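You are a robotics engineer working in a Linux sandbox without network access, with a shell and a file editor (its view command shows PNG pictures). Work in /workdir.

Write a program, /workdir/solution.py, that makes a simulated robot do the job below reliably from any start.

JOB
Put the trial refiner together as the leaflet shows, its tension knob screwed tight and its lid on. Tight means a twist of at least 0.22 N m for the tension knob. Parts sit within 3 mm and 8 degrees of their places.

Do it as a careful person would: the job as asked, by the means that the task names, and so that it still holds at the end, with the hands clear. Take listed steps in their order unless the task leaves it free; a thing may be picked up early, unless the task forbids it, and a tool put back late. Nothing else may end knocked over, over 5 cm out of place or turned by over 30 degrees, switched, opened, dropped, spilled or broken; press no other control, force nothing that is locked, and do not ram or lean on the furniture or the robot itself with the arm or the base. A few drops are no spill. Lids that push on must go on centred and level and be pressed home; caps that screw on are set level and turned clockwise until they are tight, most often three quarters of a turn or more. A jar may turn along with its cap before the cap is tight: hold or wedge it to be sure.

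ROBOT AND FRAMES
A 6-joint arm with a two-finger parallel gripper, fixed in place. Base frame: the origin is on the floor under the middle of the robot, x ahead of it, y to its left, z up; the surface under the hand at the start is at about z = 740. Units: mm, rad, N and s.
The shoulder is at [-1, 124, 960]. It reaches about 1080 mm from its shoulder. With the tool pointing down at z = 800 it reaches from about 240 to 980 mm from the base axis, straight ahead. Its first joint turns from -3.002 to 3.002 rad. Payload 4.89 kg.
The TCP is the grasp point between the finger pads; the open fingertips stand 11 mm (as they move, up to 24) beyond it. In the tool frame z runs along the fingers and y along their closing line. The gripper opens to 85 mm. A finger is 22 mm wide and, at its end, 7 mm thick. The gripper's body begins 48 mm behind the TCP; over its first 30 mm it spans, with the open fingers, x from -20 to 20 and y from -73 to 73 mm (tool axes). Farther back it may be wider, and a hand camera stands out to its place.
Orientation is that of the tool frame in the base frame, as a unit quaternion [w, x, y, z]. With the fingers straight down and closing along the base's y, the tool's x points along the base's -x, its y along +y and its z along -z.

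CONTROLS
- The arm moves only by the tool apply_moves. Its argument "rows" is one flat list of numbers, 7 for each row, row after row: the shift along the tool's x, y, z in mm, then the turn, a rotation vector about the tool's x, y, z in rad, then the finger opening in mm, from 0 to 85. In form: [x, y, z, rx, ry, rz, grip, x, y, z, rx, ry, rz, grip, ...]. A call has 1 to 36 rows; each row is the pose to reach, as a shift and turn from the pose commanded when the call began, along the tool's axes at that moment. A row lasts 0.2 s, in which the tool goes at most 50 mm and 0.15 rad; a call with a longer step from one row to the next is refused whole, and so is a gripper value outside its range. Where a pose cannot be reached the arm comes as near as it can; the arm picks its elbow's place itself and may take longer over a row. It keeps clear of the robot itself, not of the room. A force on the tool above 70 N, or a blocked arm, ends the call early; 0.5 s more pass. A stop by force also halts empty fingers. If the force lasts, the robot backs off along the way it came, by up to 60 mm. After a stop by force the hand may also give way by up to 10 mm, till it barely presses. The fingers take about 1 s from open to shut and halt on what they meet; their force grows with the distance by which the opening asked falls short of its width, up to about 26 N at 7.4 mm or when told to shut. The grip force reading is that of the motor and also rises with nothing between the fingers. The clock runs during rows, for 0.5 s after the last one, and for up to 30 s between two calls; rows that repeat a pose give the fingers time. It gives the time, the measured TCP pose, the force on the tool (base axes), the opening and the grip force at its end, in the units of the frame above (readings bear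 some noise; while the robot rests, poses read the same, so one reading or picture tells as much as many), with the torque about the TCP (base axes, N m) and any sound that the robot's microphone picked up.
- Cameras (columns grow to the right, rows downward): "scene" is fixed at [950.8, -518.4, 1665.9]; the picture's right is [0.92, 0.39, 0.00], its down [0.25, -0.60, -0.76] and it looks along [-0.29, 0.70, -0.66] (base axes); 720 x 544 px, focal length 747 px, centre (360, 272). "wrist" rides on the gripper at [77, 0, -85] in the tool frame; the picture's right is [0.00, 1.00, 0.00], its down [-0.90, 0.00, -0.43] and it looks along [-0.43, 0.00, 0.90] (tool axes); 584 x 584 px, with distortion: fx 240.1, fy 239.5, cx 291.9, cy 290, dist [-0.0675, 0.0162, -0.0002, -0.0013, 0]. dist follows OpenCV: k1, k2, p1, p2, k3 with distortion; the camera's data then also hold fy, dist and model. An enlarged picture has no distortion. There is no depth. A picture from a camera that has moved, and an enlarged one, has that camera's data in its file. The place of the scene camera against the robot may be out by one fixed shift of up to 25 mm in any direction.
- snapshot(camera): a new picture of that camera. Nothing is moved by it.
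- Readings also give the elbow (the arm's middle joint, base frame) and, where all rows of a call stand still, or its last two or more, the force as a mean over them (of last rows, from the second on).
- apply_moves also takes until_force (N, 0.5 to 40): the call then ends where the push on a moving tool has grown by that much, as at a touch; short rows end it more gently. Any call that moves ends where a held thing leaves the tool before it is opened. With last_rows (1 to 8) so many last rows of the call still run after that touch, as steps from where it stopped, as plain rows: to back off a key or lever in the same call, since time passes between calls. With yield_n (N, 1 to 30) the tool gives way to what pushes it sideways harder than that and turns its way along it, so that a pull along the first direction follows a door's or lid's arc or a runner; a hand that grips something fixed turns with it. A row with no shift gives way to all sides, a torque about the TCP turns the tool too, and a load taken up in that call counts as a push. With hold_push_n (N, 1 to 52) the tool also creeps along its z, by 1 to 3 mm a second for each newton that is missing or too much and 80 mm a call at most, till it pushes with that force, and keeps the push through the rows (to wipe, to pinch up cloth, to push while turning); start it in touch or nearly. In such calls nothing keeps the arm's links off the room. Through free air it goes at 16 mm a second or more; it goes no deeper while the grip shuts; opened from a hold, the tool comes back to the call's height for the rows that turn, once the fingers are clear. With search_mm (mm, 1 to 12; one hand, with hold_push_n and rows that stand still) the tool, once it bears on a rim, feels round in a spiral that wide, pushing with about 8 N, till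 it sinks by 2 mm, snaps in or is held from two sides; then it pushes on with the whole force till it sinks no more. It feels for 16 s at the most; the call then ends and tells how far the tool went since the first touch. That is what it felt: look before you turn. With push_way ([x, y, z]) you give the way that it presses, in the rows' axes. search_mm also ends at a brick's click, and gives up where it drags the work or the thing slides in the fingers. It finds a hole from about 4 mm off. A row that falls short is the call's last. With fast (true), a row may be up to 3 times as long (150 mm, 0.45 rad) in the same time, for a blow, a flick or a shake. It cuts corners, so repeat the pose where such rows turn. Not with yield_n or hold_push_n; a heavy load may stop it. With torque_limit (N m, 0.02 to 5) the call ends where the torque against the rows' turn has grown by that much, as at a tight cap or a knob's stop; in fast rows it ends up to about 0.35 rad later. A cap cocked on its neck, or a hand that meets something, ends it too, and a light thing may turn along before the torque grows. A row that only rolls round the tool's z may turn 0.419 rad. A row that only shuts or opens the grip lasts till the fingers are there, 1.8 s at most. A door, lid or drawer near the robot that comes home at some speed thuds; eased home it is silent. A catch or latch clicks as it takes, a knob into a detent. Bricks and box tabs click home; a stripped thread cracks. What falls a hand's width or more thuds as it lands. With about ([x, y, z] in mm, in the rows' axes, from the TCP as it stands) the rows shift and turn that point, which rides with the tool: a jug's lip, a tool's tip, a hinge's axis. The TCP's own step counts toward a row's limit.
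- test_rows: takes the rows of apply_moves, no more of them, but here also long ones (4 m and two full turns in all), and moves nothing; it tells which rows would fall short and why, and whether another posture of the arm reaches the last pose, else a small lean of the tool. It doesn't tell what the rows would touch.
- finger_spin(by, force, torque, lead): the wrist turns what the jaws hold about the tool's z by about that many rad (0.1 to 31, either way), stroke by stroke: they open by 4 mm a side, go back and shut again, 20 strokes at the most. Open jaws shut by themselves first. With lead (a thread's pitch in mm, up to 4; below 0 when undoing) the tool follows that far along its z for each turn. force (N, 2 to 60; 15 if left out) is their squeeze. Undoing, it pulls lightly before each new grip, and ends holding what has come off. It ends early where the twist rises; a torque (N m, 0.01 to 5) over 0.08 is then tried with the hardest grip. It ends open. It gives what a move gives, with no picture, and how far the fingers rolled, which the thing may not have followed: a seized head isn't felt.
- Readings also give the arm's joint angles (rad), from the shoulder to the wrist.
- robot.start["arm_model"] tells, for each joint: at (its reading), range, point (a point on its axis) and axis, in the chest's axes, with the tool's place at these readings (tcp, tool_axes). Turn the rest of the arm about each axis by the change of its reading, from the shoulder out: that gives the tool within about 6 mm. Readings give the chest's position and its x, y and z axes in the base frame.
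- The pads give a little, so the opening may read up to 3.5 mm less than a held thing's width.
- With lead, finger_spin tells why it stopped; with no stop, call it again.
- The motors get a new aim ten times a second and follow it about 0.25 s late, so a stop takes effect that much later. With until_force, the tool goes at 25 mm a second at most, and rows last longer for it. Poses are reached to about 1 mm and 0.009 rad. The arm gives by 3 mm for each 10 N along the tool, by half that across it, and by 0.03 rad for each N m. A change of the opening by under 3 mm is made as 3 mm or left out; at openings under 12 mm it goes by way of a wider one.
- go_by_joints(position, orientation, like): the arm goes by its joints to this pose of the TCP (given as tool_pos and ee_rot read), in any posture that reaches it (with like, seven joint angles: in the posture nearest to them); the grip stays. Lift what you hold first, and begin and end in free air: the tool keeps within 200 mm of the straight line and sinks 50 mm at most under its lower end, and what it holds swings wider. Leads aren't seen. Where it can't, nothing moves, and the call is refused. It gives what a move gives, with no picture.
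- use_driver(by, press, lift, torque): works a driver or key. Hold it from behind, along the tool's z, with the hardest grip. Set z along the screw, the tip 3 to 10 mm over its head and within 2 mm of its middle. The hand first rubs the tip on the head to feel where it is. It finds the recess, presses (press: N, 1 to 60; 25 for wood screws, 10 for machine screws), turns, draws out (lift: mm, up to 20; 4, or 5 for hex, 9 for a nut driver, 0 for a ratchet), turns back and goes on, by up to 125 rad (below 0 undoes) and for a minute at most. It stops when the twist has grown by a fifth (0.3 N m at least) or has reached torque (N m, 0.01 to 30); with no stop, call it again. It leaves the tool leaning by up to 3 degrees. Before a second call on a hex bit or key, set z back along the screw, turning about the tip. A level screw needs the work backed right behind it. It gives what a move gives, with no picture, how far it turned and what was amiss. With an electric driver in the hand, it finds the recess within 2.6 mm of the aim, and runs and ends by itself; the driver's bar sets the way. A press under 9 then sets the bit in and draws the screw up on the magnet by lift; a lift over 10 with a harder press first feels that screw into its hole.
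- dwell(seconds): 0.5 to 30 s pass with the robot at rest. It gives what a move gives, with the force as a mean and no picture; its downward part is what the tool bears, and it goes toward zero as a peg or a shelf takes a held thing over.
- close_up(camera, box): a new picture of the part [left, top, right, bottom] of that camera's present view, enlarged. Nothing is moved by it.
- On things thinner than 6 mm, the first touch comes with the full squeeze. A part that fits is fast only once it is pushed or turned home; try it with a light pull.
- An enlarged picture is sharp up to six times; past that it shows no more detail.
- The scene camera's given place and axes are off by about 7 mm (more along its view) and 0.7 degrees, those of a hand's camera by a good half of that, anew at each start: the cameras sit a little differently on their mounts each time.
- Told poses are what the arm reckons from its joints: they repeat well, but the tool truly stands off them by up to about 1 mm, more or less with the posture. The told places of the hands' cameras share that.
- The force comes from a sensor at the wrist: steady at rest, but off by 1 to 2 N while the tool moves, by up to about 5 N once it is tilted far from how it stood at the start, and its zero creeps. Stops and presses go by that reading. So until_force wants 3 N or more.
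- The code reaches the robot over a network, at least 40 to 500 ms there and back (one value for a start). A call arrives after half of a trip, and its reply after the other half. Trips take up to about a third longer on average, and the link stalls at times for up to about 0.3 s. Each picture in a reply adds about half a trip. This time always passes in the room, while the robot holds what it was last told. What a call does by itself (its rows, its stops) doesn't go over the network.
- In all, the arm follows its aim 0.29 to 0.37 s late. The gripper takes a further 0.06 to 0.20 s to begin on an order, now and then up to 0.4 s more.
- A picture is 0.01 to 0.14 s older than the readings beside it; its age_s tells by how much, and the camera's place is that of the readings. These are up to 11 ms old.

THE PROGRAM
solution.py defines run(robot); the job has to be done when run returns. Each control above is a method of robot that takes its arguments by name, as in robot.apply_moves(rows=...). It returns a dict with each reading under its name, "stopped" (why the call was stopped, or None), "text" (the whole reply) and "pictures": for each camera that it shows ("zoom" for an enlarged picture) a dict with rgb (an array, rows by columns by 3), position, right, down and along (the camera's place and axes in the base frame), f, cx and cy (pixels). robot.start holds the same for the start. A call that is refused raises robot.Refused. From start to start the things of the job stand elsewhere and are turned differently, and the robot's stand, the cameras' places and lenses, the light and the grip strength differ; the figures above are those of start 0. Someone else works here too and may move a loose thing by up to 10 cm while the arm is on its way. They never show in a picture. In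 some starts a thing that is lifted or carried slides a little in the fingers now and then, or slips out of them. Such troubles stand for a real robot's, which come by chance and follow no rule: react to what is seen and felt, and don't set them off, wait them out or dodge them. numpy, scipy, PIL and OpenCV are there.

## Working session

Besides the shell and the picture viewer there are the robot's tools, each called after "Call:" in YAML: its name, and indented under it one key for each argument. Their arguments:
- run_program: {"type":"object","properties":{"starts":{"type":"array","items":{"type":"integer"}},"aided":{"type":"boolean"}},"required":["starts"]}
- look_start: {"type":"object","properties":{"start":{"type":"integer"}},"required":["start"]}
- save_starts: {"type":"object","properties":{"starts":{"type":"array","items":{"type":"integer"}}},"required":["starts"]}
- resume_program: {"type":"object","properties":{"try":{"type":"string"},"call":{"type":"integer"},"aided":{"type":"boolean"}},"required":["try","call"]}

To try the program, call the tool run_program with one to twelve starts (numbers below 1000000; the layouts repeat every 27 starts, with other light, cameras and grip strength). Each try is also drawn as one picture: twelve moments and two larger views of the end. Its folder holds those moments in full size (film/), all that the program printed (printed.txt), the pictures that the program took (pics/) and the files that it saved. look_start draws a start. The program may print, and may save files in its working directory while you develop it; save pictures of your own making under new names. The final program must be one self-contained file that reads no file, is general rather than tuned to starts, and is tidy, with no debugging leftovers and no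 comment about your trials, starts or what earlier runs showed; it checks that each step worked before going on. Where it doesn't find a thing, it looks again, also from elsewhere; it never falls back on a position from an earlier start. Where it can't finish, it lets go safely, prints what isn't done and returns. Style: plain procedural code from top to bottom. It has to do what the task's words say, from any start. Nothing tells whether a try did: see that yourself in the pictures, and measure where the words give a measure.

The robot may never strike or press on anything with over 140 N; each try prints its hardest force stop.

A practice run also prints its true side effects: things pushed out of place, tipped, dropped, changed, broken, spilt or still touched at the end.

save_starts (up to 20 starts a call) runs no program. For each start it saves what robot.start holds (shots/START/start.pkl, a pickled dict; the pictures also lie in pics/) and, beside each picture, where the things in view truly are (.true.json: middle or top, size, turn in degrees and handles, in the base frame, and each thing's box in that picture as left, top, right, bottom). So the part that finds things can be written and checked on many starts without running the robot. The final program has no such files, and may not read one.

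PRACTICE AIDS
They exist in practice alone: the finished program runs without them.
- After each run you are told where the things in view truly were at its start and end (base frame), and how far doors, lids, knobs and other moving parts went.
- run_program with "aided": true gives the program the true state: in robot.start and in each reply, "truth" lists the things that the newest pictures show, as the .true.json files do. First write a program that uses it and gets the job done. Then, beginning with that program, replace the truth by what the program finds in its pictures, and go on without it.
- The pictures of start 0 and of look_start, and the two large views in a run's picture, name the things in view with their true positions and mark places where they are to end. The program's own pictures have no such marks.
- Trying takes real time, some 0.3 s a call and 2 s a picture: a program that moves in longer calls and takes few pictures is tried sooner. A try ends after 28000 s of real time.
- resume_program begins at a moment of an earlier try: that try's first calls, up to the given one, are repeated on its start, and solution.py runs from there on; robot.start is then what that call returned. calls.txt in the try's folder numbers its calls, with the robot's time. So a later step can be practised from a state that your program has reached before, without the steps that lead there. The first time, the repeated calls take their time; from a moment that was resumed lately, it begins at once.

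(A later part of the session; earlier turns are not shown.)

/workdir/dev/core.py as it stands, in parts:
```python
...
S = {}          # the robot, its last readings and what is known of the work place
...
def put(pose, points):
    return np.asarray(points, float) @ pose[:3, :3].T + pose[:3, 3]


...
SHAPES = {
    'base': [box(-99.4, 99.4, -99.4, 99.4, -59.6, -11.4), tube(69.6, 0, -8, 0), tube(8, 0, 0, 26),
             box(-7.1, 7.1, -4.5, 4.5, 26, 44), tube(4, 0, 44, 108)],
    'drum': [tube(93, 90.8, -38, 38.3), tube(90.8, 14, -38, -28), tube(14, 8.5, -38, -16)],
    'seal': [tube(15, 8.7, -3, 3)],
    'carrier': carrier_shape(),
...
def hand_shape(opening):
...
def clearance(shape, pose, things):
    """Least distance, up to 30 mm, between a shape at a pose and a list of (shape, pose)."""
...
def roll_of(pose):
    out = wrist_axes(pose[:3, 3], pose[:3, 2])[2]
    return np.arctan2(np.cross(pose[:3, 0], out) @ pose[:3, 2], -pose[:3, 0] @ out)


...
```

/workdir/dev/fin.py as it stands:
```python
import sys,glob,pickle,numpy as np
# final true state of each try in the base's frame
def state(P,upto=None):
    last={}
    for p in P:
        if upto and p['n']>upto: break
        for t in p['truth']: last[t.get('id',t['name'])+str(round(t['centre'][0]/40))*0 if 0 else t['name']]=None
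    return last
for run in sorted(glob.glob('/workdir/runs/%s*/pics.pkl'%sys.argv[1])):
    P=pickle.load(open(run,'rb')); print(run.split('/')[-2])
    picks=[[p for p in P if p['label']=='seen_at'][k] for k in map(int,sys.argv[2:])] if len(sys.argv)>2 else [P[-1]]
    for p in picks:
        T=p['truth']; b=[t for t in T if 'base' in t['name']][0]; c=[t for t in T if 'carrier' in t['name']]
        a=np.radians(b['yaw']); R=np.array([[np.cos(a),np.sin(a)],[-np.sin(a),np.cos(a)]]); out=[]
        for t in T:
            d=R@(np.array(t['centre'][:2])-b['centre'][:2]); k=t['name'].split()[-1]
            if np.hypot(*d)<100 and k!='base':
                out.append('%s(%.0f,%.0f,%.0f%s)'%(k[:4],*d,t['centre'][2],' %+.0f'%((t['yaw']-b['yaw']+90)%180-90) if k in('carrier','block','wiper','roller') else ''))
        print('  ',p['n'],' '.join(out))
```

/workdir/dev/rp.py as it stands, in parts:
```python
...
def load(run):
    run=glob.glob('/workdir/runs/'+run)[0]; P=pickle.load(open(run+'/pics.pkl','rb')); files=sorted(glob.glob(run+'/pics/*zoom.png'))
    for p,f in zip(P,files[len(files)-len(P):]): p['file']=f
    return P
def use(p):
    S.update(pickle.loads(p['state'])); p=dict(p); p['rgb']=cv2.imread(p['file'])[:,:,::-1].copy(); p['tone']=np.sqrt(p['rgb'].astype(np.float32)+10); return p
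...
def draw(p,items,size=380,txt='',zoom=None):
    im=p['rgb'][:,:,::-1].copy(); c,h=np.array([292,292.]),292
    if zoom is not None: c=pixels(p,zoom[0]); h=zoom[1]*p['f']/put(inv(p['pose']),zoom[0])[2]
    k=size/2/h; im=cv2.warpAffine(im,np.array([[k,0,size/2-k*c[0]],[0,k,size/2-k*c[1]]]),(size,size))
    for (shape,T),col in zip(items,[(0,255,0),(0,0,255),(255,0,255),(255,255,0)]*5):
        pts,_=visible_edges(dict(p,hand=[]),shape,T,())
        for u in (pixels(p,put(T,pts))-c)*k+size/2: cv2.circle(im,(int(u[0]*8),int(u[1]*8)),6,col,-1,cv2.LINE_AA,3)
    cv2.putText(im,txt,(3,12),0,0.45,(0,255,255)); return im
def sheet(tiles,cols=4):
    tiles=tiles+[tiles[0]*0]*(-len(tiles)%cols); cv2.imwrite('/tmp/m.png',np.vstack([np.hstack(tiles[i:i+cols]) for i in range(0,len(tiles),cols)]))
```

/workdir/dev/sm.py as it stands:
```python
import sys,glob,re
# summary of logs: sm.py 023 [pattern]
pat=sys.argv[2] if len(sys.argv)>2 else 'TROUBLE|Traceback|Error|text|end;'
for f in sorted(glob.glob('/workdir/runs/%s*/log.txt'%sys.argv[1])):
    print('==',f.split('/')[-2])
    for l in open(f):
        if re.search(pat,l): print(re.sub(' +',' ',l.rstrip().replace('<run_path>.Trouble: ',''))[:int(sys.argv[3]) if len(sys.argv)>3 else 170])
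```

Call:
run_program:
  starts: [181,183,186,188,190,192,195,198,201,204,207,212]
  aided: true

```text
start 181: the program ran to its end; ended at 1581 s after 575 calls; force stops 0; side effects: none; picture: runs/037_start181/film.png
truly, at the start (base frame, mm): trial refiner base middle [488.0, 539.0, 829.0], turned -53.0 degrees; refiner drum middle [206.0, 621.0, 778.0], turned -48.0 degrees; spindle seal middle [263.0, 895.0, 743.0], turned 54.0 degrees; stone carrier middle [573.0, 334.0, 749.0], turned -47.0 degrees; granite roller middle [665.0, 597.0, 770.0], turned -30.0 degrees; drum wiper middle [843.0, 289.0, 749.0], turned 161.0 degrees; granite roller middle [634.0, 151.0, 770.0], turned -177.0 degrees; drum wiper middle [872.0, 405.0, 746.0], turned -9.0 degrees; pressure block middle [711.0, 292.0, 747.0], turned 173.0 degrees; tension spring middle [336.0, 490.0, 753.0], turned 9.0 degrees; spring collar middle [763.0, 245.0, 744.0], turned -33.0 degrees; drum lid middle [390.0, 822.0, 754.0], turned -52.0 degrees; tension knob middle [171.0, 887.0, 755.0], turned 48.0 degrees
truly, at the end (base frame, mm): trial refiner base middle [488.0, 539.0, 829.0], turned -53.0 degrees; refiner drum middle [488.0, 540.0, 848.0], turned -72.0 degrees; spindle seal middle [488.0, 540.0, 835.0], turned 11.0 degrees; stone carrier middle [489.0, 539.0, 847.0], turned 126.0 degrees; granite roller middle [517.0, 502.0, 850.0], turned 126.0 degrees; drum wiper middle [538.0, 575.0, 848.0], turned -54.0 degrees; granite roller middle [463.0, 575.0, 850.0], turned -53.0 degrees; drum wiper middle [441.0, 503.0, 848.0], turned -54.0 degrees; pressure block middle [488.0, 539.0, 863.0], turned -54.0 degrees; tension spring middle [488.0, 540.0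, 883.0], turned 0.0 degrees; spring collar middle [488.0, 540.0, 899.0], turned -14.0 degrees; drum lid middle [488.0, 540.0, 894.0], turned -75.0 degrees; tension knob middle [488.0, 539.0, 918.0], turned -17.0 degrees; draining board middle [742.0, 403.0, 752.0], turned -45.0 degrees; leaflet middle [706.0, 831.0, 873.0], turned -46.0 degrees
The carrier: it has slipped out of the fingers.
The carrier: it has slipped out of the fingers.
The roller: it has slipped out of the fingers.
The roller: it does not go down into its place.
The block: it has slipped out of the fingers.
The knob: it is not where it was measured.
The refiner is put together; its knob bore a twist of 0.40 N m.

start 183: the program ran to its end; ended at 1400 s after 482 calls; force stops 0; side effects: none; picture: runs/037_start183/film.png
truly, at the start (base frame, mm): trial refiner base middle [517.0, 552.0, 829.0], turned -45.0 degrees; refiner drum middle [253.0, 624.0, 778.0], turned -36.0 degrees; spindle seal middle [200.0, 819.0, 743.0], turned -148.0 degrees; stone carrier middle [559.0, 308.0, 749.0], turned -34.0 degrees; granite roller middle [671.0, 403.0, 778.0], turned -109.0 degrees; drum wiper middle [726.0, 544.0, 746.0], turned 105.0 degrees; granite roller middle [377.0, 423.0, 770.0], turned 118.0 degrees; drum wiper middle [696.0, 254.0, 746.0], turned -176.0 degrees; pressure block middle [854.0, 150.0, 747.0], turned 68.0 degrees; tension spring middle [52.0, 722.0, 753.0], turned -13.0 degrees; spring collar middle [800.0, 198.0, 744.0], turned -53.0 degrees; drum lid middle [416.0, 821.0, 754.0], turned -57.0 degrees; tension knob middle [135.0, 710.0, 755.0], turned 45.0 degrees
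truly, at the end (base frame, mm): trial refiner base middle [516.0, 552.0, 829.0], turned -45.0 degrees; refiner drum middle [516.0, 551.0, 848.0], turned -52.0 degrees; spindle seal middle [516.0, 551.0, 835.0], turned -177.0 degrees; stone carrier middle [517.0, 552.0, 847.0], turned -45.0 degrees; granite roller middle [486.0, 583.0, 850.0], turned 135.0 degrees; drum wiper middle [475.0, 511.0, 848.0], turned -46.0 degrees; granite roller middle [549.0, 519.0, 850.0], turned -46.0 degrees; drum wiper middle [558.0, 592.0, 848.0], turned -45.0 degrees; pressure block middle [516.0, 551.0, 863.0], turned -44.0 degrees; tension spring middle [515.0, 552.0, 883.0], turned -44.0 degrees; spring collar middle [517.0, 552.0, 899.0], turned -16.0 degrees; drum lid middle [515.0, 551.0, 894.0], turned -80.0 degrees; tension knob middle [516.0, 552.0, 918.0], turned 72.0 degrees; leaflet middle [838.0, 683.0, 873.0], turned -48.0 degrees; draining board middle [734.0, 381.0, 752.0], turned -49.0 degrees
The roller: it has slipped out of the fingers.
The knob: it has slipped out of the fingers.
The lid: it has slipped out of the fingers.
The refiner is put together; its knob bore a twist of 0.37 N m.

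start 186: the program ran to its end; ended at 1188 s after 425 calls; force stops 0; side effects: none; picture: runs/037_start186/film.png
truly, at the start (base frame, mm): trial refiner base middle [376.0, 441.0, 829.0], turned 135.0 degrees; refiner drum middle [202.0, 614.0, 778.0], turned -47.0 degrees; spindle seal middle [34.0, 743.0, 743.0], turned -123.0 degrees; stone carrier middle [545.0, 310.0, 749.0], turned -125.0 degrees; granite roller middle [454.0, 636.0, 770.0], turned 87.0 degrees; drum wiper middle [641.0, 206.0, 746.0], turned -90.0 degrees; granite roller middle [867.0, 328.0, 770.0], turned 123.0 degrees; drum wiper middle [681.0, 121.0, 746.0], turned -97.0 degrees; pressure block middle [695.0, 529.0, 747.0], turned -51.0 degrees; tension spring middle [123.0, 863.0, 753.0], turned 140.0 degrees; spring collar middle [630.0, 73.0, 744.0], turned 22.0 degrees; drum lid middle [321.0, 834.0, 754.0], turned 138.0 degrees; tension knob middle [-10.0, 779.0, 755.0], turned 18.0 degrees
truly, at the end (base frame, mm): trial refiner base middle [376.0, 441.0, 829.0], turned 134.0 degrees; refiner drum middle [376.0, 440.0, 848.0], turned -78.0 degrees; spindle seal middle [376.0, 441.0, 835.0], turned -153.0 degrees; stone carrier middle [377.0, 441.0, 847.0], turned 134.0 degrees; granite roller middle [347.0, 474.0, 850.0], turned 133.0 degrees; drum wiper middle [334.0, 400.0, 848.0], turned -46.0 degrees; granite roller middle [407.0, 410.0, 850.0], turned 134.0 degrees; drum wiper middle [420.0, 481.0, 848.0], turned -47.0 degrees; pressure block middle [377.0, 441.0, 862.0], turned -47.0 degrees; tension spring middle [375.0, 441.0, 882.0], turned 109.0 degrees; spring collar middle [377.0, 441.0, 899.0], turned 65.0 degrees; drum lid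 middle [375.0, 441.0, 894.0], turned 126.0 degrees; tension knob middle [376.0, 441.0, 918.0], turned -84.0 degrees; draining board middle [672.0, 403.0, 752.0], turned -45.0 degrees
The wiper: it has slipped out of the fingers.
The refiner is put together; its knob bore a twist of 0.38 N m.

start 188: the program ran to its end; ended at 1029 s after 373 calls; force stops 0; side effects: none; picture: runs/037_start188/film.png
truly, at the start (base frame, mm): trial refiner base middle [484.0, 343.0, 829.0], turned -48.0 degrees; refiner drum middle [238.0, 417.0, 778.0], turned -50.0 degrees; spindle seal middle [259.0, 644.0, 743.0], turned -17.0 degrees; stone carrier middle [564.0, 89.0, 749.0], turned -31.0 degrees; granite roller middle [658.0, 390.0, 770.0], turned 148.0 degrees; drum wiper middle [704.0, -62.0, 750.0], turned 154.0 degrees; granite roller middle [894.0, 295.0, 770.0], turned 128.0 degrees; drum wiper middle [747.0, 34.0, 746.0], turned 119.0 degrees; pressure block middle [848.0, -8.0, 747.0], turned -55.0 degrees; tension spring middle [307.0, 676.0, 753.0], turned -138.0 degrees; spring collar middle [694.0, -51.0, 744.0], turned -94.0 degrees; drum lid middle [397.0, 573.0, 754.0], turned -43.0 degrees; tension knob middle [53.0, 560.0, 755.0], turned 122.0 degrees; leaflet middle [723.0, 621.0, 873.0], turned -48.0 degrees
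truly, at the end (base frame, mm): trial refiner base middle [484.0, 343.0, 829.0], turned -48.0 degrees; refiner drum middle [484.0, 343.0, 848.0], turned -69.0 degrees; spindle seal middle [484.0, 343.0, 835.0], turned -45.0 degrees; stone carrier middle [483.0, 343.0, 847.0], turned -47.0 degrees; granite roller middle [515.0, 310.0, 850.0], turned 134.0 degrees; drum wiper middle [527.0, 384.0, 848.0], turned -47.0 degrees; granite roller middle [452.0, 376.0, 850.0], turned 134.0 degrees; drum wiper middle [441.0, 303.0, 848.0], turned -47.0 degrees; pressure block middle [484.0, 343.0, 863.0], turned -47.0 degrees; tension spring middle [484.0, 344.0, 883.0], turned -176.0 degrees; spring collar middle [483.0, 343.0, 899.0], turned -52.0 degrees; drum lid middle [484.0, 344.0, 894.0], turned -60.0 degrees; tension knob middle [484.0, 343.0, 918.0], turned 68.0 degrees; leaflet middle [723.0, 621.0, 873.0], turned -48.0 degrees; draining board middle [742.0, 191.0, 752.0], turned -45.0 degrees
The refiner is put together; its knob bore a twist of 0.38 N m.

start 190: the program ran to its end; ended at 1067 s after 384 calls; force stops 0; side effects: none; picture: runs/037_start190/film.png
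truly, at the start (base frame, mm): trial refiner base middle [418.0, -414.0, 829.0], turned -44.0 degrees; refiner drum middle [517.0, -173.0, 778.0], turned -130.0 degrees; spindle seal middle [607.0, 38.0, 743.0], turned -89.0 degrees; stone carrier middle [174.0, -456.0, 749.0], turned -135.0 degrees; granite roller middle [393.0, -685.0, 770.0], turned 111.0 degrees; drum wiper middle [86.0, -633.0, 746.0], turned -44.0 degrees; granite roller middle [269.0, -825.0, 770.0], turned 171.0 degrees; drum wiper middle [56.0, -558.0, 746.0], turned 109.0 degrees; pressure block middle [60.0, -708.0, 747.0], turned 6.0 degrees; tension spring middle [752.0, -234.0, 753.0], turned -94.0 degrees; spring collar middle [94.0, -792.0, 744.0], turned 24.0 degrees; drum lid middle [647.0, -343.0, 754.0], turned -135.0 degrees; tension knob middle [789.0, -400.0, 755.0], turned 98.0 degrees
truly, at the end (base frame, mm): trial refiner base middle [418.0, -414.0, 829.0], turned -44.0 degrees; refiner drum middle [419.0, -413.0, 848.0], turned -158.0 degrees; spindle seal middle [418.0, -414.0, 835.0], turned -126.0 degrees; stone carrier middle [419.0, -414.0, 847.0], turned -44.0 degrees; granite roller middle [453.0, -445.0, 850.0], turned 135.0 degrees; drum wiper middle [460.0, -372.0, 848.0], turned 136.0 degrees; granite roller middle [386.0, -382.0, 850.0], turned 135.0 degrees; drum wiper middle [378.0, -456.0, 848.0], turned 136.0 degrees; pressure block middle [419.0, -414.0, 863.0], turned 136.0 degrees; tension spring middle [418.0, -413.0, 883.0], turned -127.0 degrees; spring collar middle [418.0, -413.0, 899.0], turned 53.0 degrees; drum lid middle [419.0, -414.0, 894.0], turned -149.0 degrees; tension knob middle [418.0, -414.0, 918.0], turned 12.0 degrees; leaflet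 middle [626.0, -671.0, 873.0], turned -137.0 degrees; draining board middle [262.0, -672.0, 752.0], turned -135.0 degrees
The refiner is put together; its knob bore a twist of 0.39 N m.

start 192: the program ran to its end; ended at 1223 s after 388 calls; force stops 0; side effects: none; picture: runs/037_start192/film.png
truly, at the start (base frame, mm): trial refiner base middle [672.0, -372.0, 829.0], turned -135.0 degrees; refiner drum middle [558.0, -172.0, 778.0], turned -144.0 degrees; stone carrier middle [289.0, -402.0, 749.0], turned -149.0 degrees; granite roller middle [514.0, -539.0, 778.0], turned 51.0 degrees; drum wiper middle [152.0, -673.0, 746.0], turned 139.0 degrees; granite roller middle [477.0, -747.0, 770.0], turned 180.0 degrees; drum wiper middle [479.0, -424.0, 746.0], turned -110.0 degrees; pressure block middle [191.0, -548.0, 747.0], turned -84.0 degrees; spring collar middle [241.0, -642.0, 744.0], turned -58.0 degrees; drum lid middle [923.0, -276.0, 754.0], turned 59.0 degrees; tension knob middle [811.0, 51.0, 755.0], turned -65.0 degrees; draining board middle [403.0, -601.0, 752.0], turned -135.0 degrees
truly, at the end (base frame, mm): trial refiner base middle [672.0, -372.0, 829.0], turned -135.0 degrees; refiner drum middle [672.0, -373.0, 848.0], turned -144.0 degrees; spindle seal middle [672.0, -373.0, 835.0], turned -115.0 degrees; stone carrier middle [672.0, -372.0, 847.0], turned 45.0 degrees; granite roller middle [705.0, -340.0, 850.0], turned -136.0 degrees; drum wiper middle [631.0, -331.0, 848.0], turned 46.0 degrees; granite roller middle [640.0, -404.0, 850.0], turned 44.0 degrees; drum wiper middle [714.0, -414.0, 848.0], turned -135.0 degrees; pressure block middle [672.0, -372.0, 862.0], turned 44.0 degrees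; tension spring middle [671.0, -372.0, 882.0], turned 66.0 degrees; spring collar middle [672.0, -372.0, 899.0], turned -25.0 degrees; drum lid middle [672.0, -373.0, 894.0], turned 44.0 degrees; tension knob middle [672.0, -372.0, 918.0], turned -178.0 degrees; leaflet middle [774.0, -619.0, 873.0], turned -139.0 degrees
The refiner is put together; its knob bore a twist of 0.38 N m.

start 195: the program ran to its end; ended at 1132 s after 419 calls; force stops 0; side effects: none; picture: runs/037_start195/film.png
truly, at the start (base frame, mm): trial refiner base middle [509.0, 460.0, 829.0], turned -44.0 degrees; refiner drum middle [239.0, 599.0, 778.0], turned -45.0 degrees; spindle seal middle [191.0, 815.0, 743.0], turned -73.0 degrees; stone carrier middle [619.0, 271.0, 749.0], turned -48.0 degrees; granite roller middle [767.0, 178.0, 770.0], turned -160.0 degrees; drum wiper middle [699.0, 596.0, 746.0], turned -119.0 degrees; granite roller middle [792.0, 64.0, 770.0], turned 78.0 degrees; drum wiper middle [885.0, 148.0, 746.0], turned 104.0 degrees; pressure block middle [971.0, 252.0, 747.0], turned -38.0 degrees; tension spring middle [225.0, 759.0, 753.0], turned -55.0 degrees; spring collar middle [704.0, 135.0, 744.0], turned -156.0 degrees; drum lid middle [440.0, 733.0, 754.0], turned -123.0 degrees; tension knob middle [306.0, 814.0, 755.0], turned 174.0 degrees
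truly, at the end (base frame, mm): trial refiner base middle [509.0, 460.0, 829.0], turned -44.0 degrees; refiner drum middle [508.0, 460.0, 848.0], turned -74.0 degrees; spindle seal middle [509.0, 460.0, 835.0], turned -121.0 degrees; stone carrier middle [510.0, 460.0, 847.0], turned -44.0 degrees; granite roller middle [541.0, 430.0, 850.0], turned 136.0 degrees; drum wiper middle [551.0, 503.0, 848.0], turned 136.0 degrees; granite roller middle [477.0, 492.0, 850.0], turned -44.0 degrees; drum wiper middle [469.0, 419.0, 848.0], turned -44.0 degrees; pressure block middle [509.0, 460.0, 863.0], turned -44.0 degrees; tension spring middle [509.0, 460.0, 883.0], turned -99.0 degrees; spring collar middle [509.0, 460.0, 899.0], turned -141.0 degrees; drum lid middle [508.0, 460.0, 894.0], turned -160.0 degrees; tension knob middle [509.0, 460.0, 918.0], turned 128.0 degrees; draining board middle [778.0, 368.0, 752.0], turned -45.0 degrees
The collar: it is not where it was measured.
The refiner is put together; its knob bore a twist of 0.34 N m.

start 198: the program ran to its end; ended at 1168 s after 410 calls; force stops 0; side effects: none; picture: runs/037_start198/film.png
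truly, at the start (base frame, mm): trial refiner base middle [516.0, 526.0, 829.0], turned -39.0 degrees; refiner drum middle [305.0, 628.0, 778.0], turned -134.0 degrees; spindle seal middle [277.0, 463.0, 743.0], turned 145.0 degrees; stone carrier middle [573.0, 241.0, 749.0], turned -109.0 degrees; granite roller middle [678.0, 609.0, 770.0], turned -158.0 degrees; drum wiper middle [838.0, 444.0, 746.0], turned -137.0 degrees; granite roller middle [767.0, 31.0, 770.0], turned 149.0 degrees; drum wiper middle [750.0, 534.0, 746.0], turned 153.0 degrees; pressure block middle [792.0, 143.0, 747.0], turned 2.0 degrees; tension spring middle [476.0, 698.0, 753.0], turned -11.0 degrees; spring collar middle [658.0, 367.0, 744.0], turned -40.0 degrees; drum lid middle [495.0, 881.0, 754.0], turned 57.0 degrees; tension knob middle [306.0, 909.0, 755.0], turned 12.0 degrees
truly, at the end (base frame, mm): trial refiner base middle [516.0, 526.0, 829.0], turned -39.0 degrees; refiner drum middle [517.0, 526.0, 848.0], turned -143.0 degrees; spindle seal middle [517.0, 526.0, 835.0], turned 139.0 degrees; stone carrier middle [516.0, 525.0, 847.0], turned 140.0 degrees; granite roller middle [551.0, 497.0, 850.0], turned -41.0 degrees; drum wiper middle [555.0, 571.0, 848.0], turned 139.0 degrees; granite roller middle [483.0, 554.0, 850.0], turned 140.0 degrees; drum wiper middle [479.0, 480.0, 848.0], turned 140.0 degrees; pressure block middle [517.0, 525.0, 863.0], turned -40.0 degrees; tension spring middle [516.0, 525.0, 883.0], turned 38.0 degrees; spring collar middle [516.0, 525.0, 899.0], turned -22.0 degrees; drum lid middle [515.0, 525.0, 894.0], turned 52.0 degrees; tension knob middle [516.0, 526.0, 918.0], turned -46.0 degrees; leaflet middle [831.0, 702.0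, 873.0], turned -47.0 degrees; draining board middle [778.0, 368.0, 752.0], turned -45.0 degrees
The refiner is put together; its knob bore a twist of 0.36 N m.

start 201: the program ran to its end; ended at 1125 s after 407 calls; force stops 0; side effects: none; picture: runs/037_start201/film.png
truly, at the start (base frame, mm): trial refiner base middle [588.0, 490.0, 829.0], turned -54.0 degrees; refiner drum middle [362.0, 597.0, 778.0], turned -42.0 degrees; spindle seal middle [225.0, 859.0, 743.0], turned -26.0 degrees; stone carrier middle [671.0, 262.0, 749.0], turned -32.0 degrees; granite roller middle [846.0, 512.0, 770.0], turned 39.0 degrees; drum wiper middle [861.0, 292.0, 754.0], turned 150.0 degrees; granite roller middle [884.0, 178.0, 770.0], turned -155.0 degrees; drum wiper middle [895.0, 401.0, 754.0], turned -64.0 degrees; pressure block middle [790.0, 161.0, 747.0], turned 87.0 degrees; tension spring middle [369.0, 814.0, 753.0], turned 91.0 degrees; spring collar middle [838.0, 218.0, 744.0], turned 154.0 degrees; drum lid middle [528.0, 766.0, 754.0], turned -36.0 degrees; tension knob middle [267.0, 715.0, 755.0], turned 142.0 degrees
truly, at the end (base frame, mm): trial refiner base middle [588.0, 490.0, 829.0], turned -54.0 degrees; refiner drum middle [589.0, 490.0, 848.0], turned -67.0 degrees; spindle seal middle [589.0, 490.0, 835.0], turned -69.0 degrees; stone carrier middle [588.0, 489.0, 847.0], turned -54.0 degrees; granite roller middle [561.0, 526.0, 850.0], turned -54.0 degrees; drum wiper middle [637.0, 524.0, 848.0], turned -55.0 degrees; granite roller middle [615.0, 453.0, 850.0], turned 127.0 degrees; drum wiper middle [542.0, 455.0, 848.0], turned -53.0 degrees; pressure block middle [589.0, 489.0, 863.0],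 turned -55.0 degrees; tension spring middle [588.0, 490.0, 883.0], turned 64.0 degrees; spring collar middle [588.0, 489.0, 899.0], turned -168.0 degrees; drum lid middle [588.0, 489.0, 894.0], turned -45.0 degrees; tension knob middle [588.0, 490.0, 918.0], turned 61.0 degrees; draining board middle [848.0, 368.0, 752.0], turned -45.0 degrees; leaflet middle [932.0, 683.0, 873.0], turned -43.0 degrees
The block: it is not where it was measured.
The refiner is put together; its knob bore a twist of 0.34 N m.

start 204: the program ran to its end; ended at 1093 s after 393 calls; force stops 0; side effects: none; picture: runs/037_start204/film.png
truly, at the start (base frame, mm): trial refiner base middle [643.0, 468.0, 829.0], turned 133.0 degrees; refiner drum middle [371.0, 561.0, 778.0], turned -143.0 degrees; spindle seal middle [396.0, 838.0, 743.0], turned 51.0 degrees; stone carrier middle [701.0, 231.0, 749.0], turned -47.0 degrees; granite roller middle [919.0, 453.0, 770.0], turned 171.0 degrees; drum wiper middle [972.0, 135.0, 746.0], turned 123.0 degrees; granite roller middle [786.0, 110.0, 770.0], turned 54.0 degrees; drum wiper middle [999.0, 367.0, 746.0], turned -167.0 degrees; pressure block middle [892.0, 156.0, 747.0], turned -168.0 degrees; spring collar middle [875.0, 22.0, 744.0], turned 37.0 degrees; drum lid middle [565.0, 708.0, 754.0], turned -45.0 degrees
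truly, at the end (base frame, mm): trial refiner base middle [643.0, 468.0, 829.0], turned 133.0 degrees; refiner drum middle [643.0, 468.0, 848.0], turned -159.0 degrees; spindle seal middle [644.0, 469.0, 835.0], turned 16.0 degrees; stone carrier middle [644.0, 468.0, 847.0], turned -48.0 degrees; granite roller middle [614.0, 501.0, 850.0], turned 131.0 degrees; drum wiper middle [687.0, 508.0, 848.0], turned -48.0 degrees; granite roller middle [673.0, 435.0, 850.0], turned -48.0 degrees; drum wiper middle [600.0, 428.0, 848.0], turned 132.0 degrees; pressure block middle [643.0, 468.0, 863.0], turned 132.0 degrees; tension spring middle [643.0, 468.0, 883.0], turned -70.0 degrees; spring collar middle [643.0, 468.0, 899.0], turned 80.0 degrees; drum lid middle [642.0, 467.0, 894.0], turned -61.0 degrees; tension knob middle [643.0, 468.0, 918.0], turned -50.0 degrees; leaflet middle [881.0, 693.0, 873.0], turned -47.0 degrees; draining board middle [884.0, 332.0, 752.0], turned -45.0 degrees
The refiner is put together; its knob bore a twist of 0.35 N m.

start 207: the program ran to its end; ended at 1248 s after 460 calls; force stops 0; side effects: none; picture: runs/037_start207/film.png
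truly, at the start (base frame, mm): trial refiner base middle [675.0, 91.0, 829.0], turned -93.0 degrees; refiner drum middle [567.0, 315.0, 778.0], turned -83.0 degrees; spindle seal middle [534.0, 572.0, 743.0], turned 134.0 degrees; stone carrier middle [528.0, -160.0, 749.0], turned -134.0 degrees; granite roller middle [864.0, -151.0, 770.0], turned 113.0 degrees; drum wiper middle [644.0, -327.0, 746.0], turned -163.0 degrees; granite roller middle [846.0, 32.0, 770.0], turned 133.0 degrees; drum wiper middle [720.0, -406.0, 746.0], turned 41.0 degrees; pressure block middle [511.0, -394.0, 747.0], turned -43.0 degrees; tension spring middle [665.0, 459.0, 753.0], turned 4.0 degrees; spring collar middle [648.0, -405.0, 744.0], turned 64.0 degrees; drum lid middle [855.0, 338.0, 754.0], turned -92.0 degrees; tension knob middle [890.0, 479.0, 755.0], turned 16.0 degrees; draining board middle [760.0, -190.0, 752.0], turned -90.0 degrees
truly, at the end (base frame, mm): trial refiner base middle [675.0, 91.0, 829.0], turned -93.0 degrees; refiner drum middle [675.0, 91.0, 848.0], turned -115.0 degrees; spindle seal middle [674.0, 91.0, 835.0], turned 79.0 degrees; stone carrier middle [675.0, 91.0, 847.0], turned 87.0 degrees; granite roller middle [677.0, 136.0, 850.0], turned 86.0 degrees; drum wiper middle [616.0, 94.0, 848.0], turned 87.0 degrees; granite roller middle [672.0, 47.0, 850.0], turned 86.0 degrees; drum wiper middle [732.0, 88.0, 848.0], turned -93.0 degrees; pressure block middle [675.0, 91.0, 863.0], turned 87.0 degrees; tension spring middle [675.0, 91.0, 883.0], turned -26.0 degrees; spring collar middle [675.0, 91.0, 899.0], turned 113.0 degrees; drum lid middle [675.0, 91.0, 894.0], turned -109.0 degrees; tension knob middle [675.0, 91.0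, 918.0], turned -35.0 degrees; draining board middle [760.0, -190.0, 752.0], turned -90.0 degrees; leaflet middle [1044.0, 4.0, 873.0], turned -91.0 degrees
The roller: it is not where it was measured.
The spring: it has slipped out of the fingers.
The refiner is put together; its knob bore a twist of 0.40 N m.

start 212: the program ran to its end; ended at 1123 s after 417 calls; force stops 0; side effects: none; picture: runs/037_start212/film.png
truly, at the start (base frame, mm): trial refiner base middle [426.0, -515.0, 829.0], turned -54.0 degrees; refiner drum middle [594.0, -315.0, 778.0], turned -43.0 degrees; spindle seal middle [691.0, -145.0, 743.0], turned -44.0 degrees; stone carrier middle [215.0, -627.0, 749.0], turned -131.0 degrees; granite roller middle [519.0, -664.0, 770.0], turned -171.0 degrees; drum wiper middle [66.0, -674.0, 746.0], turned -23.0 degrees; granite roller middle [227.0, -829.0, 778.0], turned 141.0 degrees; drum wiper middle [341.0, -706.0, 750.0], turned -46.0 degrees; pressure block middle [97.0, -823.0, 747.0], turned -163.0 degrees; tension spring middle [867.0, -351.0, 753.0], turned 11.0 degrees; spring collar middle [131.0, -707.0, 744.0], turned -58.0 degrees; drum lid middle [751.0, -556.0, 754.0], turned -123.0 degrees; tension knob middle [788.0, -225.0, 755.0], turned 175.0 degrees
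truly, at the end (base frame, mm): trial refiner base middle [426.0, -515.0, 829.0], turned -54.0 degrees; refiner drum middle [426.0, -515.0, 848.0], turned -66.0 degrees; spindle seal middle [426.0, -516.0, 835.0], turned -91.0 degrees; stone carrier middle [427.0, -515.0, 847.0], turned -54.0 degrees; granite roller middle [400.0, -478.0, 850.0], turned 126.0 degrees; drum wiper middle [379.0, -550.0, 848.0], turned -54.0 degrees; granite roller middle [453.0, -551.0, 850.0], turned 126.0 degrees; drum wiper middle [474.0, -480.0, 848.0], turned 126.0 degrees; pressure block middle [427.0, -515.0, 863.0], turned -54.0 degrees; tension spring middle [426.0, -514.0, 883.0], turned -31.0 degrees; spring collar middle [426.0, -515.0, 899.0], turned -49.0 degrees; drum lid middle [426.0, -514.0, 894.0], turned -150.0 degrees; tension knob middle [426.0, -515.0, 918.0], turned 58.0 degrees; draining board middle [321.0, -807.0, 752.0], turned -136.0 degrees; leaflet middle [576.0, -878.0, 873.0], turned -132.0 degrees
The carrier: it is not where it was measured.
The lid: it has slipped out of the fingers.
The refiner is put together; its knob bore a twist of 0.40 N m.
```

```bash
cd /workdir; python3 dev/fin.py 037 2>&1 | cut -c1-220; python3 dev/sm.py 037 'TROUBLE|NOT SEATED|heard|blocked|None|NONE' 150 | head -90
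```

```text
037_start181
   575 drum(-1,1,848) seal(-1,1,835) carr(1,1,847 -1) roll(47,1,850 -1) wipe(1,62,848 -1) roll(-44,2,850 +0) wipe(0,-59,848 -1) bloc(0,0,863 -1) spri(-1,1,883) coll(-1,1,899) lid(-1,1,894) knob(0,0,918)
037_start183
   482 drum(1,-1,848) seal(1,-1,835) carr(1,1,847 +0) roll(-43,1,850 +0) wipe(-0,-58,848 -1) roll(47,-0,850 -1) wipe(1,58,848 +0) bloc(1,-1,863 +1) spri(-1,-1,883) coll(1,1,899) lid(-0,-1,894) knob(0,0,918)
037_start186
   425 drum(-1,1,848) seal(0,0,835) carr(-1,-1,847 +0) roll(44,-2,850 -1) wipe(-0,59,848 +0) roll(-44,-1,850 +0) wipe(-2,-59,848 -1) bloc(-1,-1,862 -1) spri(1,1,882) coll(-1,-1,899) lid(1,1,894) knob(0,0,918)
037_start188
   373 drum(0,0,848) seal(0,0,835) carr(-1,-1,847 +1) roll(45,1,850 +2) wipe(-2,59,848 +1) roll(-46,-2,850 +2) wipe(1,-59,848 +1) bloc(0,0,863 +1) spri(-1,1,883) coll(-1,-1,899) lid(-1,1,894) knob(0,0,918)
037_start190
   384 drum(0,1,848) seal(0,0,835) carr(1,1,847 +0) roll(47,2,850 -1) wipe(1,59,848 +0) roll(-45,1,850 -1) wipe(0,-58,848 +0) bloc(1,1,863 +0) spri(-1,1,883) coll(-1,1,899) lid(1,1,894) knob(0,0,918)
037_start192
   388 drum(1,1,848) seal(1,1,835) carr(0,0,847 +0) roll(-46,1,850 -1) wipe(-0,-58,848 +1) roll(45,-0,850 -1) wipe(0,59,848 +0) bloc(0,0,862 -1) spri(1,-1,882) coll(0,0,899) lid(1,1,894) knob(0,0,918)
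037_start195
   419 drum(-1,-1,848) seal(0,0,835) carr(1,1,847 +0) roll(44,1,850 +0) wipe(0,60,848 +0) roll(-45,1,850 +0) wipe(-0,-57,848 +0) bloc(0,0,863 +0) spri(0,0,883) coll(0,0,899) lid(-1,-1,894) knob(0,0,918)
037_start198
   410 drum(1,1,848) seal(1,1,835) carr(1,-1,847 -1) roll(45,-1,850 -2) wipe(2,60,848 -2) roll(-43,1,850 -1) wipe(0,-59,848 -1) bloc(1,-0,863 -1) spri(1,-1,883) coll(1,-1,899) lid(-0,-1,894) knob(0,0,918)
037_start201
   407 drum(1,1,848) seal(1,1,835) carr(1,-1,847 +0) roll(-45,-1,850 +0) wipe(1,60,848 -1) roll(46,0,850 +1) wipe(1,-58,848 +1) bloc(1,0,863 -1) spri(0,0,883) coll(1,-1,899) lid(1,-1,894) knob(0,0,918)
037_start204
   393 drum(0,0,848) seal(0,-1,835) carr(-1,-1,847 -1) roll(44,-1,850 -2) wipe(-1,-59,848 -1) roll(-45,1,850 -1) wipe(0,59,848 -1) bloc(0,0,863 -1) spri(0,0,883) coll(0,0,899) lid(-0,1,894) knob(0,0,918)
037_start207
   460 drum(0,0,848) seal(0,-1,835) carr(0,0,847 +0) roll(-45,-0,850 -1) wipe(0,-59,848 +0) roll(44,-1,850 -1) wipe(0,57,848 +0) bloc(0,0,863 +0) spri(0,0,883) coll(0,0,899) lid(0,0,894) knob(0,0,918)
037_start212
   417 drum(0,0,848) seal(1,-1,835) carr(1,1,847 +0) roll(-45,1,850 +0) wipe(1,-59,848 +0) roll(45,1,850 +0) wipe(-0,59,848 +0) bloc(1,1,863 +0) spri(-1,1,883) coll(0,0,899) lid(-1,1,894) knob(0,0,918)
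== 037_start181
 104 245 text heard: thud
 104 247 TROUBLE it has slipped out of the fingers
 120 284 text heard: thud
 120 285 TROUBLE it has slipped out of the fingers
 181 443 TROUBLE it has slipped out of the fingers
 216 525 TROUBLE it does not go down into its place
 394 970 text heard: thud
 394 973 TROUBLE it has slipped out of the fingers
 475 1159 TROUBLE it is not where it was measured
== 037_start183
 159 402 TROUBLE it has slipped out of the fingers
 351 904 text heard: thud
 351 907 TROUBLE it has slipped out of the fingers
 359 923 seen knob NONE | seat err [143.7 -58.3 161.3] dyaw 1 tilt 0/0
 359 923 NOT SEATED knob
 454 1334 text heard: thud
 454 1336 TROUBLE it has slipped out of the fingers
== 037_start186
 184 442 text heard: thud
 184 444 TROUBLE it has slipped out of the fingers
 195 470 wiper measured None
== 037_start188
== 037_start190
== 037_start192
== 037_start195
 302 708 TROUBLE it is not where it was measured
== 037_start198
== 037_start201
 253 608 TROUBLE it is not where it was measured
== 037_start204
== 037_start207
 131 320 TROUBLE it is not where it was measured
 274 655 text heard: thud
 274 657 TROUBLE it has slipped out of the fingers
 285 681 spring measured None
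== 037_start212
 98 229 TROUBLE it is not where it was measured
 389 1062 TROUBLE it has slipped out of the fingers
```

View /workdir/runs/037_start181/film.png

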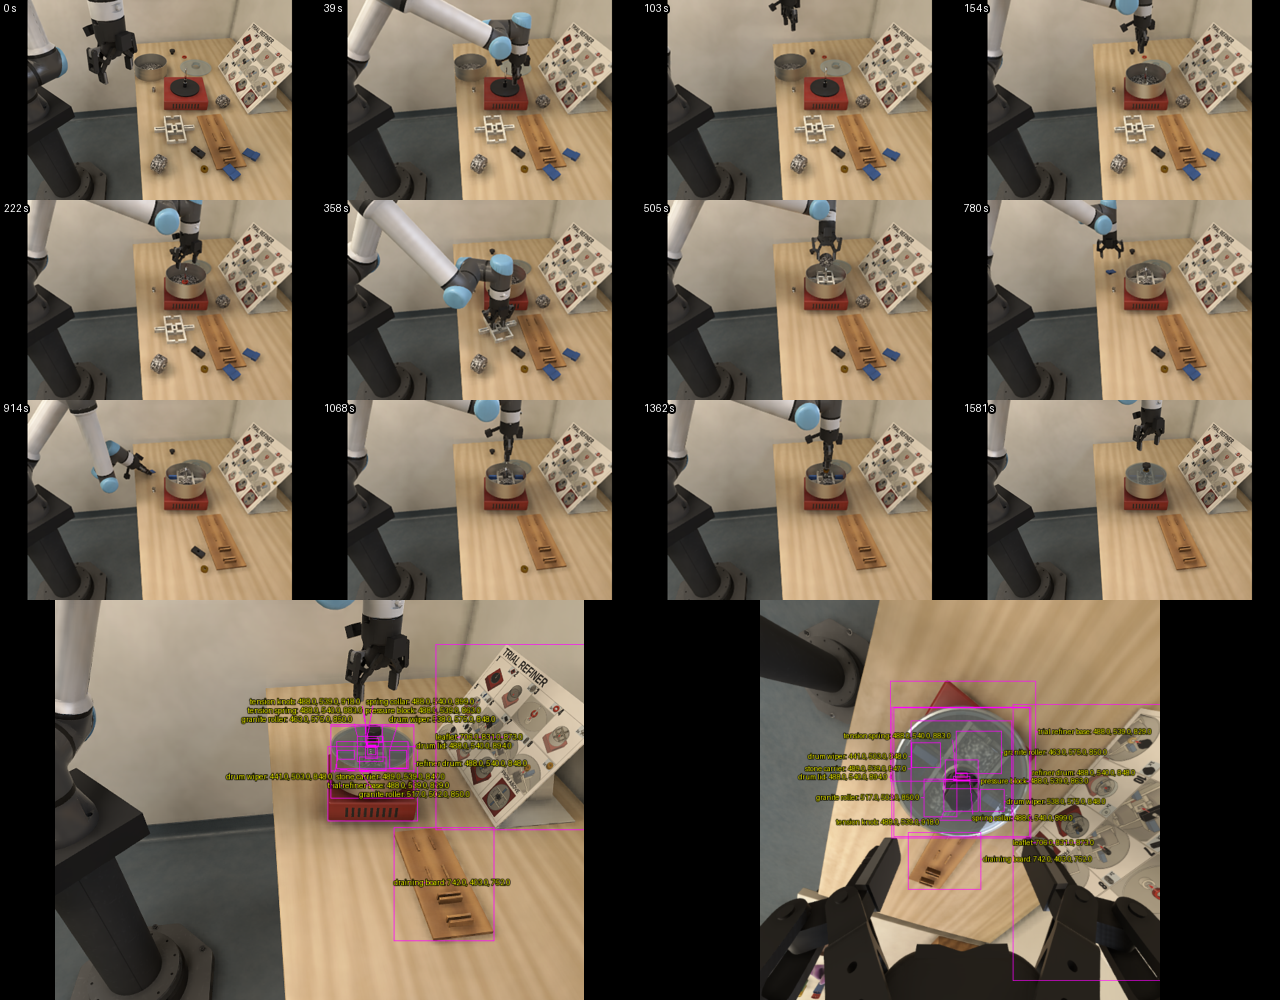

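```bash
cd /workdir; p(){ echo "== $1"; awk -v a=$2 -v b=$3 '$1>=a && $1<=b' runs/037_start$1/log.txt | cut -c1-170; }; p 181 172 240; p 183 150 185; p 212 380 417; grep -h "end; real" runs/037*/log.txt
```

```text
== 181
 174  422 roller measured 0.68 err [ 0.3  0.9 -0.3] dyaw -2 tilt 90/0 moved 1
 174  422   plan seats=1 cost 2.5 lean 2
 179  439   picked 60.1
 181  441    stop apply_moves stopped in row 5: the held thing left the tool [634.8, 151.5, 917.1] [0.3, -1.2, -0.7] 18.3
 181  443 TROUBLE <run_path>.Trouble: it has slipped out of the fingers
 189  458 roller measured 0.73 err [ 0.3  0.4 -0.8] dyaw 68 tilt 5/90 moved 49
 189  458   plan seats=1 cost 7.2 lean 55
 195  478   picked 60.1
 200  489   in hand [0. 0. 0.] [0. 0. 0.] err [0.3 0.2 0.5] dyaw -0 tilt 90/107
 201  489   follow -0.4 err [ 0.1  0.6 -0.6] dyaw -0 tilt 0/0
 203  492    stop apply_moves stopped in row 23: guard [460.7, 577.3, 894.9] [0.9, -2.7, -2.1] 60.1
 206  501   in hand [0. 0. 0.] [0. 0. 0.] err [0.3 0.5 0.3] dyaw -0 tilt 90/107
 207  501   follow 0.1 err [ 0.4  0.8 -0.6] dyaw -1 tilt 0/0
 209  505    stop apply_moves stopped in row 23: guard [461.0, 577.1, 894.6] [1.9, -2.5, -1.7] 60.1
 212  514   in hand [0. 0. 0.] [0. 0. 0.] err [0.4 0.3 0.1] dyaw -1 tilt 90/107
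 213  514   follow 0.2 err [-0.2  1.6 -0.6] dyaw -1 tilt 0/0
 215  517    stop apply_moves stopped in row 23: guard [461.4, 576.8, 894.4] [1.3, -2.4, -1.9] 60.1
 216  525 TROUBLE <run_path>.Trouble: it does not go down into its place
 221  536    stop apply_moves stopped in row 11: guard [586.8, 134.2, 768.3] [-0.1, -1.9, -2.1] 60.1
 221  539   put down at 0.5
== 183
 151  379 roller measured 0.68 err [-0.9 -0.3 -1. ] dyaw 1 tilt 91/0 moved 2
 151  379   plan seats=1 cost 2.8 lean 1
 157  398   picked 60.0
 159  400    stop apply_moves stopped in row 5: the held thing left the tool [375.7, 423.6, 914.0] [-0.4, 0.0, 0.0] 8.7
 159  402 TROUBLE <run_path>.Trouble: it has slipped out of the fingers
 167  419 roller measured 0.76 err [-0.2  0.2 -0.5] dyaw 2 tilt 20/71 moved 61
 167  419   plan seats=1 cost 5.9 lean 56
 173  444   picked 59.7
 179  457   in hand [0. 0. 0.] [0. 0. 0.] err [-0.6 -0.1 -0.2] dyaw 0 tilt 90/7
 180  457   follow -0.6 err [-0.1  0.5 -1.7] dyaw 0 tilt 0/0
 182  467   lowered to 12.1
== 212
 382 1045 lid measured 0.47 err [ 0.9 -0.7 -0.3] dyaw -0 tilt 0/0 moved 2
 382 1045   plan seats=1 cost 0.0 lean 0
 387 1058   picked 52.8
 389 1060    stop apply_moves stopped in row 5: the held thing left the tool [741.6, -548.3, 914.9] [0.4, -0.4, -0.1] 12.0
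 389 1062 TROUBLE <run_path>.Trouble: it has slipped out of the fingers
 397 1076 lid measured 0.43 err [ 0.7 -0.7 -0.3] dyaw -0 tilt 0/0 moved 6
 397 1076   plan seats=1 cost 0.0 lean 0
 402 1088   picked 52.4
 407 1097   in hand [0. 0. 0.] [0. 0. 0.] err [ 0.7 -1.2  0.2] dyaw -0 tilt 0/0
 409 1100    stop apply_moves stopped in row 24: guard [427.1, -515.4, 913.8] [-0.1, -0.5, 0.2] 52.4
 409 1105   lowered to -0.1
 410 1108   pushed 101.3 {} [-0.3, -0.5, 9.1]
 417 1122   seen lid 0.63 [0.2 1.  0.4] [-0.4 -0.2 -0. ] | seat err [ 1.  -1.8 -0.3] dyaw -0 tilt 0/0
 417 1122 end; real 2068 s, cpu 107 s
 575 1580 end; real 2604 s, cpu 203 s
 482 1400 end; real 2528 s, cpu 137 s
 425 1187 end; real 2180 s, cpu 110 s
 373 1029 end; real 1897 s, cpu 92 s
 384 1067 end; real 1963 s, cpu 124 s
 388 1222 end; real 2133 s, cpu 95 s
 419 1132 end; real 2006 s, cpu 114 s
 410 1167 end; real 2086 s, cpu 106 s
 407 1124 end; real 1988 s, cpu 106 s
 393 1093 end; real 1984 s, cpu 97 s
 460 1247 end; real 2131 s, cpu 115 s
 417 1122 end; real 2068 s, cpu 107 s
```

```bash
cd /workdir; p(){ echo "== $1"; awk -v a=$2 -v b=$3 '$1>=a && $1<=b' runs/037_start$1/log.txt | cut -c1-170; }; p 181 95 150; p 181 241 275; cat dev/rp.py; sed -n '200,205p' runs/037_start181/calls.txt | cut -c1-300; ls runs/037_start181/pics | sed -n '60,75p'
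```

```text
== 181
  97  231 carrier measured 0.84 err [-0.3  0.8 -0.6] dyaw -1 tilt 0/0 moved 1
  97  231   plan seats=1 cost 1.4 lean 0
 102  243   picked 24.5
 104  245    stop apply_moves stopped in row 6: the held thing left the tool [571.8, 333.7, 934.4] [-0.2, -1.4, -1.0] 0.0
 104  245    text heard: thud
 104  247 TROUBLE <run_path>.Trouble: it has slipped out of the fingers
 112  264 carrier measured 0.85 err [ 0.3  1.  -0.6] dyaw -1 tilt 0/0 moved 11
 112  264   plan seats=1 cost 1.4 lean 0
 117  279   picked 23.9
 120  284    stop apply_moves stopped in row 5: the held thing left the tool [564.8, 373.8, 979.7] [-0.2, -1.6, -0.5] 0.0
 120  284    text heard: thud
 120  285 TROUBLE <run_path>.Trouble: it has slipped out of the fingers
 140  319 survey leaflet(705,831) board(742,404) lid(390,826) carrier(580,349) wiper(843,290) wiper(873,408) collar(760,247) roller(665,599) roller(633,153) block(711,293
 144  345 carrier measured 0.84 err [ 0.5  0.7 -0.6] dyaw -0 tilt 0/0 moved 2
 144  345   plan seats=1 cost 1.2 lean 0
 149  360   picked 24.5
== 181
 241  574 survey leaflet(705,831) board(742,404) lid(391,823) wiper(844,290) wiper(873,406) collar(761,247) roller(665,598) roller(581,153) block(711,293) knob(172,885) s
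 245  594 roller measured 0.76 err [ 0.1  1.4 -0.1] dyaw 42 tilt 0/90 moved 3
 245  594   plan seats=1 cost 7.0 lean 60
 251  614   picked 59.5
 257  627   in hand [0. 0. 0.] [0. 0. 0.] err [ 0.4  0.5 -0.7] dyaw 0 tilt 90/160
 258  627   follow 0.0 err [ 0.6  0.5 -0.6] dyaw -1 tilt 0/0
 260  636   lowered to 10.0
 268  654   seen roller 0.83 [ 0.4 -1.9  1.1] [0.4 0.9 0.1] | seat err [ 0.   2.8 -0.6] dyaw -1 tilt 90/157
 272  664 roller measured 0.63 err [ 0.   0.5 -0.6] dyaw -1 tilt 90/0 moved 1
 272  664   plan seats=1 cost 2.7 lean 0
import sys; sys.path.insert(0,'/workdir/dev')
from core import *
import pickle,glob,time
np.set_printoptions(precision=2,suppress=True,linewidth=190)
def load(run):
    run=glob.glob('/workdir/runs/'+run)[0]; P=pickle.load(open(run+'/pics.pkl','rb')); files=sorted(glob.glob(run+'/pics/*zoom.png'))
    for p,f in zip(P,files[len(files)-len(P):]): p['file']=f
    return P
def use(p):
    S.update(pickle.loads(p['state'])); p=dict(p); p['rgb']=cv2.imread(p['file'])[:,:,::-1].copy(); p['tone']=np.sqrt(p['rgb'].astype(np.float32)+10); return p
def truth(p,kind,near):
    c=[t for t in p['truth'] if t['name'].split()[-1]==kind]
    return min(c,key=lambda t:norm(t['centre']-near)) if c else None
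def draw(p,items,size=380,txt='',zoom=None):
    im=p['rgb'][:,:,::-1].copy(); c,h=np.array([292,292.]),292
    if zoom is not None: c=pixels(p,zoom[0]); h=zoom[1]*p['f']/put(inv(p['pose']),zoom[0])[2]
    k=size/2/h; im=cv2.warpAffine(im,np.array([[k,0,size/2-k*c[0]],[0,k,size/2-k*c[1]]]),(size,size))
    for (shape,T),col in zip(items,[(0,255,0),(0,0,255),(255,0,255),(255,255,0)]*5):
        pts,_=visible_edges(dict(p,hand=[]),shape,T,())
        for u in (pixels(p,put(T,pts))-c)*k+size/2: cv2.circle(im,(int(u[0]*8),int(u[1]*8)),6,col,-1,cv2.LINE_AA,3)
    cv2.putText(im,txt,(3,12),0,0.45,(0,255,255)); return im
def sheet(tiles,cols=4):
    tiles=tiles+[tiles[0]*0]*(-len(tiles)%cols); cv2.imwrite('/tmp/m.png',np.vstack([np.hstack(tiles[i:i+cols]) for i in range(0,len(tiles),cols)]))
200 489.0 s close_up
201 489.8 s close_up
202 492.4 s apply_moves
203 497.6 s apply_moves
204 500.0 s apply_moves
205 501.4 s apply_moves
115_zoom.png
118_zoom.json
118_zoom.png
120_zoom.json
120_zoom.png
122_zoom.json
122_zoom.png
126_zoom.json
126_zoom.png
137_zoom.json
137_zoom.png
140_zoom.json
140_zoom.png
143_zoom.json
143_zoom.png
156_zoom.json
```

```bash
cd /workdir/dev; cat > t30.py <<'E'
from rp import *
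P=load('037_start181')
for n,stop in ((201,[460.7,577.3,894.9]),(258,None)):
    p=use([p for p in P if p['n']==n][0])
    tool=p['tool']; print('hover tool\n',tool, 'roll',roll_of(tool), 'held', S['held']['held'][:3,3])
    if stop:
        t=tool.copy(); t[:3,3]=stop+S['offset']; 
        print('part at',(t@S['held']['held'])[:3,3], 'in base', put(inv(S['base']),(t@S['held']['held'])[:3,3]), 'axis', (t@S['held']['held'])[:3,2])
        for (k,pose) in [('base',S['base'])]+S['fitted']:
            print(k,'part',clearance(SHAPES['roller'],t@S['held']['held'],[(SHAPES[k],pose)]),[round(clearance([pc],t,[(SHAPES[k],pose)]),1) for pc in hand_shape(60)])
tiles=[]
for n in (200,201,206,212,257,258):
    p=use([p for p in P if p['n']==n][0]); tiles.append(draw(p,[(SHAPES['roller'],p['tool']@S['held']['held'])],txt=str(n)))
sheet(tiles,3)
E
python3 t30.py
```

```text
hover tool
 [[ -0.51   0.81   0.29 460.64]
 [  0.7    0.59  -0.4  577.16]
 [ -0.5   -0.    -0.87 956.27]
 [  0.     0.     0.     1.  ]] roll 1.9229009478801036 held [ 7.86  0.   15.95]
part at [461.83 576.91 877.11] in base [45.01 -0.51 67.74] axis [ 0.59 -0.81 -0.  ]
base part 15.305171289629023 [np.float64(30.0), np.float64(30.0), np.float64(30.0), np.float64(30.0), np.float64(30.0), np.float64(30.0), np.float64(30.0), np.float64(30.0), np.float64(30.0), np.float64(30.0), np.float64(30.0), np.float64(30.0), np.float64(30.0)]
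drum part 19.903109608592487 [np.float64(30.0), np.float64(30.0), np.float64(30.0), np.float64(30.0), np.float64(30.0), np.float64(23.4), np.float64(22.8), np.float64(18.0), np.float64(30.0), np.float64(22.9), np.float64(22.2), np.float64(17.7), np.float64(30.0)]
seal part 16.98399338628108 [np.float64(30.0), np.float64(30.0), np.float64(30.0), np.float64(30.0), np.float64(30.0), np.float64(30.0), np.float64(30.0), np.float64(30.0), np.float64(30.0), np.float64(30.0), np.float64(30.0), np.float64(30.0), np.float64(30.0)]
carrier part 1.6921199248715908 [np.float64(30.0), np.float64(30.0), np.float64(30.0), np.float64(30.0), np.float64(30.0), np.float64(17.7), np.float64(25.1), np.float64(30.0), np.float64(30.0), np.float64(17.5), np.float64(24.9), np.float64(30.0), np.float64(30.0)]
hover tool
 [[ -0.51   0.81   0.3  461.58]
 [  0.7    0.59  -0.4  577.74]
 [ -0.5   -0.    -0.87 955.35]
 [  0.     0.     0.     1.  ]] roll 1.9157327559626909 held [ 7.77  0.   16.38]
```

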